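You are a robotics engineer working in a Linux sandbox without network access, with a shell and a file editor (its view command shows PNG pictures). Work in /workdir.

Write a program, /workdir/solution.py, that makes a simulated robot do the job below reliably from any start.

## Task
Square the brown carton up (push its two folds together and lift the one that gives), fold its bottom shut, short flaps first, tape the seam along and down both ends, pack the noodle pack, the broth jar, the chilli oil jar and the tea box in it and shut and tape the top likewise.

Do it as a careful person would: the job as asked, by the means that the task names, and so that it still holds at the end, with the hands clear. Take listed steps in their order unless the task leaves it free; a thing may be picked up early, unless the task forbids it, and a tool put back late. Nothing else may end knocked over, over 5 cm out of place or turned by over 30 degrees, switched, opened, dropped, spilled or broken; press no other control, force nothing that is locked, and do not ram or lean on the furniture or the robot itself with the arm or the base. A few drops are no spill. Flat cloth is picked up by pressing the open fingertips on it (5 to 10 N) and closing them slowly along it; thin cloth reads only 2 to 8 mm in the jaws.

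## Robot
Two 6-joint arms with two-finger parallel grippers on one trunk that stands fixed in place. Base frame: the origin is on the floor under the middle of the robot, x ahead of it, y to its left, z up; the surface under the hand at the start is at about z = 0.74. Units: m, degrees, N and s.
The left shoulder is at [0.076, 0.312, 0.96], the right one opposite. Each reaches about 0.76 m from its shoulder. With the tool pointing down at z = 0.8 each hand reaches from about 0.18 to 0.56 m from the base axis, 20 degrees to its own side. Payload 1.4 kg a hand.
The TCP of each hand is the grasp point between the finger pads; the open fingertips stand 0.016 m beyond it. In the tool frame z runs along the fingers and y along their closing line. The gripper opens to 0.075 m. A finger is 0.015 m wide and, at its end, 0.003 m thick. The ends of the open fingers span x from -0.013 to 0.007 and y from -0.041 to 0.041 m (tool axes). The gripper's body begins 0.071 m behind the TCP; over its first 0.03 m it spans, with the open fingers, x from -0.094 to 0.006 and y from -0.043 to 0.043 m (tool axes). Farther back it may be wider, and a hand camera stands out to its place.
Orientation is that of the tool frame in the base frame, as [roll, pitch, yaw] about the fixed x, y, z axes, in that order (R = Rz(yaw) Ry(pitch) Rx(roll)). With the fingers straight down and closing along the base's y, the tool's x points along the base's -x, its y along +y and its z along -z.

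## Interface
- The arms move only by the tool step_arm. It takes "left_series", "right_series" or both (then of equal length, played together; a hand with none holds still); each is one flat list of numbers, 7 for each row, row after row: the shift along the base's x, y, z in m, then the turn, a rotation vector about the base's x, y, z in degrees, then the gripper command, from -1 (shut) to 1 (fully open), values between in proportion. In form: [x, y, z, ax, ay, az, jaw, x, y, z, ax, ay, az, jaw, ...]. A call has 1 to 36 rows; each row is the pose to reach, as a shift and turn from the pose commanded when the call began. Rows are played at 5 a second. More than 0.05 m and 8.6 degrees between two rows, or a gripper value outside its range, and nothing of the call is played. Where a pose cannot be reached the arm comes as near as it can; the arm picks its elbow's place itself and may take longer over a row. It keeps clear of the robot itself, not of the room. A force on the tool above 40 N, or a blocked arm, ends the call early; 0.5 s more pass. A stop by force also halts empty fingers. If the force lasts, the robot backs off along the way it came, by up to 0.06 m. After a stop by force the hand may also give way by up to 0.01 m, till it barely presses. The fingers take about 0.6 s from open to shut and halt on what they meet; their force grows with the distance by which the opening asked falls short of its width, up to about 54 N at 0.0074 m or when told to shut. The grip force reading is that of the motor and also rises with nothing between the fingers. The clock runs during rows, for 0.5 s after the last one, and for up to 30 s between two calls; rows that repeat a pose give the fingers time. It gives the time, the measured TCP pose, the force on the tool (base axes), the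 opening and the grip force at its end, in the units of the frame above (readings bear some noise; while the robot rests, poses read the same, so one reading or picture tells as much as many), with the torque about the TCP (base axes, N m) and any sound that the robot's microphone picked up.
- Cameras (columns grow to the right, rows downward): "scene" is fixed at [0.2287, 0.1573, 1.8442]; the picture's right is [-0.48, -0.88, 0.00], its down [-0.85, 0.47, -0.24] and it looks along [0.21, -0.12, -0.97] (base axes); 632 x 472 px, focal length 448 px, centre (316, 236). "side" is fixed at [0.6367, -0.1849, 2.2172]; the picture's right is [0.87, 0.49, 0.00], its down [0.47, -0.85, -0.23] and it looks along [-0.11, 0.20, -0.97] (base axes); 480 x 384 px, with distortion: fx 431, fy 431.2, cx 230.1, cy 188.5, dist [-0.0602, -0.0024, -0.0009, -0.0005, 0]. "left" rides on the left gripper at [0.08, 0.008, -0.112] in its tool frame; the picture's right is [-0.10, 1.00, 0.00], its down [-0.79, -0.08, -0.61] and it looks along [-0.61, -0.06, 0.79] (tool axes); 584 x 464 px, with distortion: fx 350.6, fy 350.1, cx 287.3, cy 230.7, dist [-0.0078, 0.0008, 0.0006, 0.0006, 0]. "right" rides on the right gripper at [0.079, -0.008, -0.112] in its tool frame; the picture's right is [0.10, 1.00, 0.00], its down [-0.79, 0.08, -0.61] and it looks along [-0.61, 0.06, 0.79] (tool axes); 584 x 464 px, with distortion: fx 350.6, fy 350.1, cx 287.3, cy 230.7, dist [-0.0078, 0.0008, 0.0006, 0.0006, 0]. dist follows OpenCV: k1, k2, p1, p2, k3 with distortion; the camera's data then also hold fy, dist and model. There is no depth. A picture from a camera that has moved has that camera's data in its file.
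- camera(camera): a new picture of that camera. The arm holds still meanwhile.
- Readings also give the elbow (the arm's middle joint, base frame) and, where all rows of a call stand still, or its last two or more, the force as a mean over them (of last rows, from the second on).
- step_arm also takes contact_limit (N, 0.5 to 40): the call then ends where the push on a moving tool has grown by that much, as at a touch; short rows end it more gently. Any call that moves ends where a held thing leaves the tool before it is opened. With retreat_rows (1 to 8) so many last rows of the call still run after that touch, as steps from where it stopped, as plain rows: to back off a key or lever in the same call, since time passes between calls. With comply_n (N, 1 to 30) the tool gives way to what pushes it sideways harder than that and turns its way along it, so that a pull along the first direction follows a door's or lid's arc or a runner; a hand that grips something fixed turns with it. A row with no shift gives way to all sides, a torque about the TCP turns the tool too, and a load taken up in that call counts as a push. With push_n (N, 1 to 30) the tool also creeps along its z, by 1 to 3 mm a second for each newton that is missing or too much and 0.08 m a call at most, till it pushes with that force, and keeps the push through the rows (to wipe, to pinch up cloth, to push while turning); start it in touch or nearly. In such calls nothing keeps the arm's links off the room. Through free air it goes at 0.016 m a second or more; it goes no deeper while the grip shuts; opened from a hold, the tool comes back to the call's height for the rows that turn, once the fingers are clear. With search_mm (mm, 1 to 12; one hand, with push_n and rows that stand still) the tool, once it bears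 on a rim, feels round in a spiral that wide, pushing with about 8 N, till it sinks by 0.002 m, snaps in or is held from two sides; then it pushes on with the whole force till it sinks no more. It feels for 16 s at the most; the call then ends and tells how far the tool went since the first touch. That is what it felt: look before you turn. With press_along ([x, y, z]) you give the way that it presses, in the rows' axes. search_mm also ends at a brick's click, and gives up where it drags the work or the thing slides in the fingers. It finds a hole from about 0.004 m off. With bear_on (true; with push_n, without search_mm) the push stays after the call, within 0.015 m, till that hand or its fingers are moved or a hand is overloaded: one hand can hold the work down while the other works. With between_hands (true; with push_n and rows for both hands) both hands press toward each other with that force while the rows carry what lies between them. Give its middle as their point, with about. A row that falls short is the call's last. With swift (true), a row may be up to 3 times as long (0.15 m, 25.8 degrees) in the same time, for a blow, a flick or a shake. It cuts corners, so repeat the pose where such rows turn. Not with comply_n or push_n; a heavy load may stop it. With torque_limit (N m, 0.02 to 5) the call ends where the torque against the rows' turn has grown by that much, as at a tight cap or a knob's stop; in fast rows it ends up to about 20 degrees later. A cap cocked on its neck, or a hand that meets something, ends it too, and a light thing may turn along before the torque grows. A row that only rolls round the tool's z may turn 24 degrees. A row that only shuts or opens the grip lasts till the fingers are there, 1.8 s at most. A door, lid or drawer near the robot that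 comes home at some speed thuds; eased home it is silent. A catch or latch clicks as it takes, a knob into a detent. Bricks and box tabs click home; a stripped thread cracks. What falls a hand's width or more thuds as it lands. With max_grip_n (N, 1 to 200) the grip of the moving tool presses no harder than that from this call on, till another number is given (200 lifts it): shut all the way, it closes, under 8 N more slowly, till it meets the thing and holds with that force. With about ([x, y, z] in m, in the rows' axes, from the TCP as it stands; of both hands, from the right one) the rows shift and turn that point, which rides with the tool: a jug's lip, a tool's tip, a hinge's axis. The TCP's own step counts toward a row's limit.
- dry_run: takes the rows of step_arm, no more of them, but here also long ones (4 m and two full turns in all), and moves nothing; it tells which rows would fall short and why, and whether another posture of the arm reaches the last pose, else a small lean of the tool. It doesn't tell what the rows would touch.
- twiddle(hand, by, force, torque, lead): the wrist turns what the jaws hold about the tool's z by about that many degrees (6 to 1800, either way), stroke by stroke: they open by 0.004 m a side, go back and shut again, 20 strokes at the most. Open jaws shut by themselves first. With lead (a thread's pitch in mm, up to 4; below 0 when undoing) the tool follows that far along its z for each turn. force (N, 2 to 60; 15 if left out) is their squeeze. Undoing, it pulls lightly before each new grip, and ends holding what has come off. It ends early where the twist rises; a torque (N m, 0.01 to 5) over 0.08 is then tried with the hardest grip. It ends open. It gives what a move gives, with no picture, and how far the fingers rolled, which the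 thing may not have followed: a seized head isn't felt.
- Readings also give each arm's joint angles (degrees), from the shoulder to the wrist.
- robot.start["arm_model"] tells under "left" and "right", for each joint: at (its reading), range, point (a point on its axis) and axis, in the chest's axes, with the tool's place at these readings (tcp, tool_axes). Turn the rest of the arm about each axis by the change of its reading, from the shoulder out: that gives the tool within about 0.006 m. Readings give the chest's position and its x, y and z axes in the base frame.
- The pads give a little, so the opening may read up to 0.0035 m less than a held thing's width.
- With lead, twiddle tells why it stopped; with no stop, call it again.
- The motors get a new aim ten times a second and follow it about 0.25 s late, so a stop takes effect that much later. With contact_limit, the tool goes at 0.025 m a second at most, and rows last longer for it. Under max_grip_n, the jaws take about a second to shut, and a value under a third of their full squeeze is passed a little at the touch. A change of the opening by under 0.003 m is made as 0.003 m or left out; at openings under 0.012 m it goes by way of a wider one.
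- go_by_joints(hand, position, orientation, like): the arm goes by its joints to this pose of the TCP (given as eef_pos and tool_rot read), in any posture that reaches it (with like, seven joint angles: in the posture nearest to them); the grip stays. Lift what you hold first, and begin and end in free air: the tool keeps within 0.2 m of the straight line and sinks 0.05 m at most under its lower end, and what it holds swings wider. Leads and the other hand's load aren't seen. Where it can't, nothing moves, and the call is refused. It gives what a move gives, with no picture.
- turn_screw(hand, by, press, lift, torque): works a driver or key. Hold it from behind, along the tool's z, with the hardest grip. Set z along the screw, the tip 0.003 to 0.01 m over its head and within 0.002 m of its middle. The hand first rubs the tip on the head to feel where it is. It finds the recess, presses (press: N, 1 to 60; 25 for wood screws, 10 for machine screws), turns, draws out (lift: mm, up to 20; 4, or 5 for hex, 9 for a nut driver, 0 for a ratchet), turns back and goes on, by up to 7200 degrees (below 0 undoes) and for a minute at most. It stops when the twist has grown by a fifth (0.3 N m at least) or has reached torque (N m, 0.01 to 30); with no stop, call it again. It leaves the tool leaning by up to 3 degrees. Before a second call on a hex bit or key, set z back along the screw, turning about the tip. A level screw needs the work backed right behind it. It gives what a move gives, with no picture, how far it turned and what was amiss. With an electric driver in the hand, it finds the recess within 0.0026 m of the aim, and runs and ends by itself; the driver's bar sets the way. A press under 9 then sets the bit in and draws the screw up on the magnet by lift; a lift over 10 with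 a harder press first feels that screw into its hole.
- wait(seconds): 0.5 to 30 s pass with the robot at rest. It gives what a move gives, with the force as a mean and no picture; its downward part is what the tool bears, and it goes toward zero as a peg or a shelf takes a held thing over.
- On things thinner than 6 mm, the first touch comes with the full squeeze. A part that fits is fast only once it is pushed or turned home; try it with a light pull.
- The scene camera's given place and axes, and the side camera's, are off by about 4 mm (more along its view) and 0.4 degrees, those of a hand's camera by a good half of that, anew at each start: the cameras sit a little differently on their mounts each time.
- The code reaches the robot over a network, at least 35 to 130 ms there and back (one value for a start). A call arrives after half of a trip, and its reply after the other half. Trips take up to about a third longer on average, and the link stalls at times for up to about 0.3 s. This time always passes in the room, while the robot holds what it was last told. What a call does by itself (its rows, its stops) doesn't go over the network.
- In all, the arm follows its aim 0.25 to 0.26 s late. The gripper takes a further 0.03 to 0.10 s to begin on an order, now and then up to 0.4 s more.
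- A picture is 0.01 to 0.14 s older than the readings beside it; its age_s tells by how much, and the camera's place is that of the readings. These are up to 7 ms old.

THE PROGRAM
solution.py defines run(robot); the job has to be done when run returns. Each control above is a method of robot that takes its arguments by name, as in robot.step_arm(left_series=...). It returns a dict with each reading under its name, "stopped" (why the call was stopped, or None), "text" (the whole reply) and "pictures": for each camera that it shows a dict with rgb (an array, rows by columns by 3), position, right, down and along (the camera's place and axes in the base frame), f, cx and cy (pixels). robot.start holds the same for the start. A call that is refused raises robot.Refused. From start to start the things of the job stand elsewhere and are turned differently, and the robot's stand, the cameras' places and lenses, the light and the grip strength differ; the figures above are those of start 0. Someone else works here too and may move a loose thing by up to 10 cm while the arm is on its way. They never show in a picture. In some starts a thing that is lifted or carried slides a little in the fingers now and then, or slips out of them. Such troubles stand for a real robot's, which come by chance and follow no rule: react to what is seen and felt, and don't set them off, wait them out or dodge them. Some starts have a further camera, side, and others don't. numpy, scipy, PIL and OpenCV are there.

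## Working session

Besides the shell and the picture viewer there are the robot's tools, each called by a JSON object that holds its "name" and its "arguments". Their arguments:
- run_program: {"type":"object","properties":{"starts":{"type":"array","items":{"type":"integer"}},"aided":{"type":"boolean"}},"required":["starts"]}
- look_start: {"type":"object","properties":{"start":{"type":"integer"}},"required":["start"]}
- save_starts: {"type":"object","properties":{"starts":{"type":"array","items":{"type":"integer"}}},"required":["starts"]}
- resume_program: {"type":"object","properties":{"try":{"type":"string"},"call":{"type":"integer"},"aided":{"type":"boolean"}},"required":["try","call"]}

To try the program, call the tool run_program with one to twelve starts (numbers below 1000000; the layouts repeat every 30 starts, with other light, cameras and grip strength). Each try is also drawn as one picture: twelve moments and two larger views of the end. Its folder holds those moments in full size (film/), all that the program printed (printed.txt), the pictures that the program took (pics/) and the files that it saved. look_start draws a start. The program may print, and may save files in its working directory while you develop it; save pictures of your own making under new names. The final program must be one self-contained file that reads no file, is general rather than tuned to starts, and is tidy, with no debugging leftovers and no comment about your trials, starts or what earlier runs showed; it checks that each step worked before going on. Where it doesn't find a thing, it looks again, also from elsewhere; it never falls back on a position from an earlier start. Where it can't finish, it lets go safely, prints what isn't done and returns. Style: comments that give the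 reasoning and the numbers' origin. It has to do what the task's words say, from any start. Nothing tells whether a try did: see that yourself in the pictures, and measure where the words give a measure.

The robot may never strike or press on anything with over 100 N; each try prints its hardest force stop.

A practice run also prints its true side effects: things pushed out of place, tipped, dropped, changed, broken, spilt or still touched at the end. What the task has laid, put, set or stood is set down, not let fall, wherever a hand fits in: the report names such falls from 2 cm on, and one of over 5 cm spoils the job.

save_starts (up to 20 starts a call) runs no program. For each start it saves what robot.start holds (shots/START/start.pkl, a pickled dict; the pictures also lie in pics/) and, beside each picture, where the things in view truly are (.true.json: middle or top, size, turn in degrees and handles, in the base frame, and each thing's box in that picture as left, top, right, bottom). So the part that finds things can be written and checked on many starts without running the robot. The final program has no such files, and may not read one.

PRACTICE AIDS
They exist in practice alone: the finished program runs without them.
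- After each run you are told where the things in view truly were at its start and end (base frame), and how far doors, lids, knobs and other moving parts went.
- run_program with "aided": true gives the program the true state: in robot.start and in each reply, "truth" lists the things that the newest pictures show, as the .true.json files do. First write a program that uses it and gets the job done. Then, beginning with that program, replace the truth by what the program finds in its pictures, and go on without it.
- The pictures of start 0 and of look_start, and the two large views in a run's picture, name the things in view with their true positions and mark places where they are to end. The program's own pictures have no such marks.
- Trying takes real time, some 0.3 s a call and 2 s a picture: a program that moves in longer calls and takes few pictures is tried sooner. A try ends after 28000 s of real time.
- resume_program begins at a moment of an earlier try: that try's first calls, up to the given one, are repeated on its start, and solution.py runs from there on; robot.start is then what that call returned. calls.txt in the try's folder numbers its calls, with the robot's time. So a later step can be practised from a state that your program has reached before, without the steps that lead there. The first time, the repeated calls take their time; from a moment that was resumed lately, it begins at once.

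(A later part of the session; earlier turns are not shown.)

```bash
cd /workdir && ls && ls src exp dev old && wc -l src/*.py
```

```text
__pycache__
build.sh
dev
exp
mk
old
pics
runs
shots
solution.py
src
start0
dev:
col.py
fitload.py
g.py
gunview.py
idf.py
idk.py
img
kin.py
lag.py
lay.py
lib.py
m.py
mont.py
reach_clasp.py
reach_clasp2.py
reach_roll.py
reach_tape.py
reach_tape2.py
reach_tape3.py
reach_tape4.py
stub.py
sum.py
sum.txt
t1.py
t2.py
t3.py
t4.py
t5.py
t6.py
v
ws.py
z.py

exp:
s1.py

old:
a_geom.py
b_motion.py
c1.py
dev.py
e1.py
e2.py
e3.py
e4.py
e5.py
f1.py
f2.py
f3.py
f4.py
f5.py
kin.py
lib0.py
r1.py
r10.py
r2.py
r3.py
r4.py
r5.py
r6.py
r7.py
r8.py
r9.py
t1.py
t10.py
t11.py
t2.py
t3.py
t4.py
t5.py
t6.py
t7.py
t8.py
t9.py
tl.py
x1.py
x2.py
x3.py
x4.py

src:
a_geom.py
b_motion.py
c_shapes.py
d_vision.py
dev.py
e_plan.py
f_scene.py
g_handle.py
h_carton.py
  183 src/a_geom.py
  257 src/b_motion.py
  191 src/c_shapes.py
  386 src/d_vision.py
   91 src/dev.py
  118 src/e_plan.py
  238 src/f_scene.py
  245 src/g_handle.py
    2 src/h_carton.py
 1711 total
```

```bash
cd /workdir && cat mk && cat src/a_geom.py src/b_motion.py
```

```text
#!/usr/bin/env python3
# mk experiment.py [run_prefix checkpoint]  -> solution.py (library + dev helpers + experiment); all starts of that run are embedded
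import sys,glob,pickle
parts=sorted(glob.glob('/workdir/src/[a-y]_*.py'))+['/workdir/src/dev.py']+['/workdir/exp/'+f for f in sys.argv[1].split(',')]
s=''.join(open(f).read() for f in parts); R=[]
for run,ck in zip(sys.argv[2::2],sys.argv[3::2]):
    for f in sorted(glob.glob(f'/workdir/runs/{run}*/ck_{ck}.pkl')):
        b=open(f,'rb').read(); R.append(b.hex()); print('resume',f.split('/')[-2],pickle.loads(b)[0])
if R: s+=f'\nRESUME={R!r}\n'
compile(s,'solution.py','exec'); open('/workdir/solution.py','w').write(s)
import itertools

import cv2
import numpy as np
from scipy.optimize import least_squares
from scipy.spatial import ConvexHull
from scipy.spatial.distance import cdist
from scipy.spatial.transform import Rotation

# ---------------------------------------------------------------- geometry

X, Y, Z = np.eye(3)
SIDE = {'left': 1.0, 'right': -1.0}


def vec(*a):
    return np.array(a, float)


def norm(v):
    return float(np.linalg.norm(v))


def unit(v):
    return np.asarray(v, float) / norm(v)


def cross(a, b):
    return np.array([a[1] * b[2] - a[2] * b[1], a[2] * b[0] - a[0] * b[2], a[0] * b[1] - a[1] * b[0]])


def level(p, z=0.0):
    """The point above or below p at height z."""
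    return vec(p[0], p[1], z)


def turn(v):
    """Rotation matrix of a rotation vector in degrees."""
    return cv2.Rodrigues(np.radians(np.asarray(v, float)))[0]


def turn_of(R):
    """Rotation vector, in degrees, of a rotation matrix."""
    return Rotation.from_matrix(R).as_rotvec(degrees=True)


def Rx(a):
    c, s = np.cos(np.radians(a)), np.sin(np.radians(a))
    return np.array([[1, 0, 0], [0, c, -s], [0, s, c]])


def Ry(a):
    c, s = np.cos(np.radians(a)), np.sin(np.radians(a))
    return np.array([[c, 0, s], [0, 1, 0], [-s, 0, c]])


def Rz(a):
    c, s = np.cos(np.radians(a)), np.sin(np.radians(a))
    return np.array([[c, -s, 0], [s, c, 0], [0, 0, 1]])


def sind(a):
    return np.sin(np.radians(a))


def cosd(a):
    return np.cos(np.radians(a))


def heading(v):
    return float(np.degrees(np.arctan2(v[1], v[0])))


def wrap(a, period=360):
    return (a + period / 2) % period - period / 2


def tool(fingers, camera):
    """Tool axes with the fingers along one vector and the camera's side toward another."""
    z = unit(fingers)
    x = unit(np.asarray(camera, float) - np.dot(camera, z) * z)
    return np.column_stack([x, cross(z, x), z])


DOWN = tool(-Z, -X)

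# ---------------------------------------------------------------- the arm

# Link lengths and ranges as robot.start['arm_model'] gives them, without its fixed third joint.
RANGE = vec([-148, 173], [-88, 118], [2, 175], [-88, 88], [2, 178], [-118, 118])
# Paths keep 2 degrees from the joints' ends, and the elbow from stretching out (13.8 degrees).
LIMITS = (np.maximum(RANGE[:, 0] + 2, vec(-180, -180, 24, -180, -180, -180)), RANGE[:, 1] - 2)
UPPER, FORE, FORE_RISE, WRIST = 0.264, 0.245, 0.06, 0.074
HAND = vec(0.044, 0, 0.1663)        # the TCP from the wrist's centre, tool axes
TIP = vec(0, 0, 0.016)              # the fingertips from the TCP
TCP = vec(0, 0, 0)
# The joints act as springs (N m/rad: reported force over the lag behind the command) and
# stick by dry friction (degrees of lag with which a joint comes to rest in free air).
SPRING = vec(80, 80, 80, 10, 10, 10)
STICK = vec(0.3, 1.0, 0.75, 0.65, 0.7, 0.55)


def mount(side):
    return vec(0.06, 0.3 * SIDE[side], 0.96)


def links(side, q):
    """A point on each joint's axis, the axes, and the TCP's place and axes."""
    s = SIDE[side]
    R = Rz(-s * q[0])
    across = R[:, 1]
    shoulder = mount(side) + 0.02 * R[:, 0]
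    R = R @ Ry(q[1])
    elbow = shoulder + UPPER * R[:, 2]
    R = R @ Ry(q[2] - 90)
    wrist = elbow + R @ (FORE, 0, FORE_RISE)
    R = R @ Ry(q[3])
    centre, yaw_axis = wrist + WRIST * R[:, 0], s * R[:, 2]
    R = R @ Rz(s * (q[4] - 90)) @ Rx(-s * q[5]) @ Ry(90)
    points = np.array([mount(side), shoulder, elbow, wrist, centre, centre])
    axes = np.array([-s * Z, across, across, across, yaw_axis, -s * R[:, 2]])
    return points, axes, centre + R @ HAND, R


def fk(side, q):
    return links(side, q)[2:]


def ik(side, p, R):
    """Joint angles for a TCP pose (elbow up), or None beyond the arm's length."""
    s = SIDE[side]
    centre = p - R @ HAND - mount(side)
    swing = heading(centre)
    M = Rz(-swing) @ R @ Ry(-90)
    pitch = np.degrees(np.arctan2(-M[2, 0], M[0, 0]))
    yaw = np.degrees(np.arcsin(np.clip(M[1, 0], -1, 1)))
    roll = np.degrees(np.arctan2(-M[1, 2], M[1, 1]))
    r = np.hypot(centre[0], centre[1]) - 0.02 - WRIST * cosd(pitch)
    z = centre[2] + WRIST * sind(pitch)
    fore = np.hypot(FORE, FORE_RISE)
    c = (r * r + z * z - UPPER ** 2 - fore ** 2) / (2 * UPPER * fore)
    if abs(c) > 1:
        return None
    bend = np.arccos(c)
    q2 = np.degrees(np.arctan2(r, z) - np.arctan2(fore * np.sin(bend), UPPER + fore * c))
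    q3 = np.degrees(bend + np.arctan2(FORE_RISE, FORE))
    return vec(-s * swing, q2, q3, wrap(pitch - q2 - q3 + 90), 90 + s * yaw, -s * roll)


def slack(q):
    """Degrees that joint angles keep from the joints' ends and from the stretched elbow."""
    if q is None:
        return -90.0
    return float(min((q - RANGE[:, 0]).min(), (RANGE[:, 1] - q).min(), q[2] - 22))


def jacobian(side, q, point):
    """How a point of the tool moves with each joint (m/rad)."""
    points, axes, p, R = links(side, q)
    return np.cross(axes, p + R @ point - points).T

# How far an arm may be off its readings (one standard deviation): the joints' zeros (degrees),
# the shoulder's place (mm) and tilt, the camera's place (mm) and tilt, and the wrist's flex.
ARM_SPREAD = vec(0.7, 0.7, 0.7, 3, 3, 3, 10, 4, 4, 0.5, 0.5, 0.5, 3, 3, 3, 0.3, 0.3, 0.3, 0.7)
FLEX = 0.7                          # degrees for each N m on a wrist joint that no encoder sees
HAND_WEIGHT = (7.0, vec(-0.04, 0, -0.11))


def joint_error(side, q, error, load):
    """True joint angles less the read ones."""
    points, axes, p, R = links(side, q)
    lever = sum(weight * (p + R @ where - points[3:]) for weight, where in (HAND_WEIGHT, load))
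    torque = lever[:, 0] * axes[3:, 1] - lever[:, 1] * axes[3:, 0]
    return error[:6] + np.concatenate([(0, 0, 0), (FLEX + error[18]) * torque])


def true_pose(side, q, error, load):
    """Where the TCP really is at read joint angles."""
    p, R = fk(side, q + joint_error(side, q, error, load))
    tilt = turn(error[9:12])
    return mount(side) + error[6:9] / 1000 + tilt @ (p - mount(side)), tilt @ R



# ---------------------------------------------------------------- moving


class Stuck(Exception):
    """A step cannot be done."""


class Lost(Stuck):
    """A thing is not where, or not as, it should be."""


class Slipped(Stuck):
    """A hand has lost what it held."""


class Hand:
    """One arm: where it is meant to be, and what is commanded to get it there.

    Joint angles are kept as the robot reads them, places as they truly are. The command leads
    the wanted angles by the friction's lag and by the bend that the wanted push needs, so a path
    is given as places and forces of a working point of the tool.
    """

    def __init__(self, rig, side):
        self.rig, self.side, self.sign = rig, side, SIDE[side]
        self.error = np.zeros(len(ARM_SPREAD))
        self.jaw = opening(self.width)
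        self.point = TIP
        self.load = (0.0, TCP)      # the weight held, and where in the tool's axes it hangs
        self.held = None
        self.adopt()

    def adopt(self):
        """Take the measured pose as the commanded one, as the robot does after a stop."""
        self.cmd, self.q = self.read, self.measured
        self.lead, self.sag, self.push = np.zeros(6), np.zeros(6), np.zeros(3)

    def droop(self, q):
        """Degrees by which the load bends the joints."""
        return np.degrees(self.load[0] * jacobian(self.side, q, self.load[1])[2] / SPRING)

    def pose(self, q):
        return true_pose(self.side, q, self.error, self.load)

    def solve(self, p, R):
        """Read joint angles that truly bring the TCP to a pose, or None."""
        back = turn(-self.error[9:12])
        base = mount(self.side)
        q = ik(self.side, base + back @ (p - base - self.error[6:9] / 1000), back @ R)
        return None if q is None else q - joint_error(self.side, q - self.error[:6], self.error, self.load)

    @property
    def read(self):
        r = self.rig.reading
        R = Rotation.from_euler('xyz', r[self.side + '_tool_rot'], degrees=True).as_matrix()
        return np.array(r[self.side + '_eef_pos'], float), R

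    @property
    def measured(self):
        """Joint angles from the pose's reading, which is finer than their own."""
        q = ik(self.side, *self.read)
        return np.delete(self.rig.reading[self.side + '_joint angles'], 2) if q is None else q

    @property
    def tcp(self):
        return self.pose(self.measured)

    @property
    def at(self):
        """Measured place of the working point."""
        p, R = self.tcp
        return p + R @ self.point

    @property
    def aim(self):
        """Wanted place of the working point."""
        p, R = self.pose(self.q)
        return p + R @ self.point

    @property
    def R(self):
        return self.pose(self.q)[1]

    @property
    def width(self):
        return self.rig.reading[self.side + '_width']

    @property
    def holds(self):
        """Whether the jaws, told to shut, are kept apart by something."""
        return self.width > 0.012

    @property
    def force(self):
        """What the working point pushes with, from the joints' bend."""
        q = self.measured
        torque = SPRING * np.radians(ik(self.side, *self.cmd) - q - self.lead - self.droop(q))
        return np.linalg.lstsq(jacobian(self.side, q, self.point).T, torque, rcond=None)[0]

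    def joints(self, p, R):
        """Joint angles that bring the working point to p; at the edge of reach the tool leans."""
        q = self.solve(p - R @ self.point, R)
        if q is not None and (LIMITS[0] <= q).all() and (q <= LIMITS[1]).all():
            return q

        def miss(q):
            there, axes = self.pose(q)
            return np.r_[5000 * (there + axes @ self.point - p), turn_of(axes @ R.T)]
        first = np.clip(self.q if q is None else q, LIMITS[0] + 0.1, LIMITS[1] - 0.1)
        fit = least_squares(miss, first, bounds=LIMITS, xtol=1e-5)
        if norm(fit.fun) > 40:
            raise Stuck(f'the {self.side} arm does not reach {np.round(p, 3)}')
        return fit.x

    def path(self, *stops):
        """A function of time giving (joints, push, jaw) along the stops, and its duration."""
        legs, q, p, R, push, jaw = [], self.q, self.aim, self.R, self.push, self.jaw
        for s in stops:
            if s.q is None:
                p1, R1 = p if s.p is None else s.p, R if s.R is None else s.R
                swing = None
            else:
                p1, R1 = self.pose(s.q)
                p1 = p1 + R1 @ self.point
                swing = (self.joints(p, R) if q is None else q, s.q)
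            push1 = push if s.push is None else np.asarray(s.push, float)
            jaw = jaw if s.jaw is None else s.jaw
            rv = turn_of(R1 @ R.T)
            time = s.time or max(0.2, norm(p1 - p) / s.speed, norm(rv) / s.spin,
                                 norm(push1 - push) / 15)
            legs.append((time, p, p1, R, rv, push, push1, jaw, swing))
            q, p, R, push = s.q, p1, R1, push1

        def sample(t):
            for leg in legs:
                if t <= leg[0] + 1e-6 or leg is legs[-1]:
                    break
                t -= leg[0]
            time, p0, p1, R0, rv, f0, f1, jaw, swing = leg
            k = min(1.0, t / time)
            if swing:
                q = swing[0] + k * (swing[1] - swing[0])
            else:
                q = self.joints(p0 + k * (p1 - p0), turn(k * rv) @ R0)
            return q, f0 + k * (f1 - f0), jaw
        return sample, sum(leg[0] for leg in legs)

    def command(self, q, push, lead, sag):
        bend = np.degrees(jacobian(self.side, q, self.point).T @ push / SPRING)
        q = np.clip(q + bend + lead + sag, RANGE[:, 0] + 0.7, RANGE[:, 1] - 0.7)
        return fk(self.side, q)

    def rows(self, samples):
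        """States (joints, push, jaw, lead, sag, commanded pose) for the samples of a path."""
        out, last, lead = [], self.q, self.lead
        missing = self.sag - self.droop(self.q)         # a new load is taken up over a few rows
        for q, push, jaw in samples:
            lead = np.clip(lead + 4 * (q - last), -np.maximum(STICK, -lead), np.maximum(STICK, lead))
            missing = missing * max(0.0, 1 - 3 / (abs(missing).sum() + 1e-9))
            sag = self.droop(q) + missing
            out.append((q, push, jaw, lead, sag, self.command(q, push, lead, sag)))
            last = q
        return out

    def go(self, *stops, **how):
        return self.rig.go({self: stops}, **how)


class To:
    """A stop on a path: a pose, or joint angles to swing to; what is left out stays as it was."""

    def __init__(self, p=None, R=None, push=None, jaw=None, speed=0.15, spin=35, time=None, q=None):
        self.p, self.R, self.push, self.jaw, self.q = p, R, push, jaw, q
        self.speed, self.spin, self.time = speed, spin, time


def opening(width):
    """The jaw command for an opening in m."""
    return float(np.clip(width / 0.0375 - 1, -1, 1))


class Rig:
    """The robot with its two hands."""

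    def __init__(self, robot):
        self.robot, self.reading = robot, robot.start
        self.hands = self.left, self.right = Hand(self, 'left'), Hand(self, 'right')
        self.heard = ''             # the replies to the last path, which name its sounds

    def go(self, paths, rest=0.2, **options):
        """Play the hands' paths together; False if the robot stopped them."""
        plans = {h: h.path(*stops) for h, stops in paths.items()}
        duration = max(t for _, t in plans.values())
        count = int(np.ceil(duration * 5 - 1e-6))
        for _ in range(8):
            times = duration * np.arange(1, count + 1) / count
            rows = {h: h.rows([f(t) for t in times]) for h, (f, _) in plans.items()}
            excess = max(self.longest_step(h, r) for h, r in rows.items())
            if excess <= 1:
                break
            count = int(np.ceil(count * min(excess * 1.05, 2)))
        else:
            raise Stuck('a path is too abrupt for the arm')
        still = int(round(rest * 5))
        return self.play({h: r + r[-1:] * still for h, r in rows.items()}, **options)

    @staticmethod
    def longest_step(hand, rows):
        """The longest step between rows, as a share of what the robot takes (0.05 m, 8.6 degrees)."""
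        poses = [hand.cmd] + [r[-1] for r in rows]
        return max(max(norm(b[0] - a[0]) / 0.048, norm(turn_of(b[1] @ a[1].T)) / 8.2)
                   for a, b in zip(poses, poses[1:]))

    def play(self, rows, **options):
        total = len(next(iter(rows.values())))
        first, self.heard = 0, ''
        while first < total:
            # A call's turns count from its start, so it must not turn by half a circle or more.
            last = min(first + 36, total)
            while any(norm(turn_of(r[i][-1][1] @ h.cmd[1].T)) > 150
                      for h, r in rows.items() for i in range(first, last)):
                last -= 1
            series = {}
            for h, r in rows.items():
                p0, R0 = h.cmd
                series[h.side + '_series'] = [
                    float(x) for _, _, jaw, _, _, (p, R) in r[first:last]
                    for x in (*(p - p0), *turn_of(R @ R0.T), jaw)]
                h.q, h.push, h.jaw, h.lead, h.sag, h.cmd = r[last - 1]
            self.reading = self.robot.step_arm(**series, **options)
            self.heard += self.reading['text']
            if self.reading['stopped'] or 'out of reach' in self.reading['text']:
                for h in rows:
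                    h.adopt()
                return False
            first = last
        return True

    def settle(self, *hands, within=0.002, tries=3):
        """In free air: nudge each joint that friction left short until the point is in place."""
        for _ in range(tries):
            rows = {}
            for h in hands:
                if norm(h.at - h.aim) > within:
                    miss = h.q - h.measured
                    same_way = miss * h.lead > 0
                    lead = np.where(same_way, h.lead + miss, np.sign(miss) * STICK * 0.9)
                    lead = np.clip(np.where(abs(miss) > 0.12, lead, h.lead), -3, 3)
                    rows[h] = [(h.q, h.push, h.jaw, lead, h.sag, h.command(h.q, h.push, lead, h.sag))] * 2
            if not rows or not self.play(rows):
                return

    def wait(self, seconds):
        self.reading = self.robot.wait(seconds=seconds)
```

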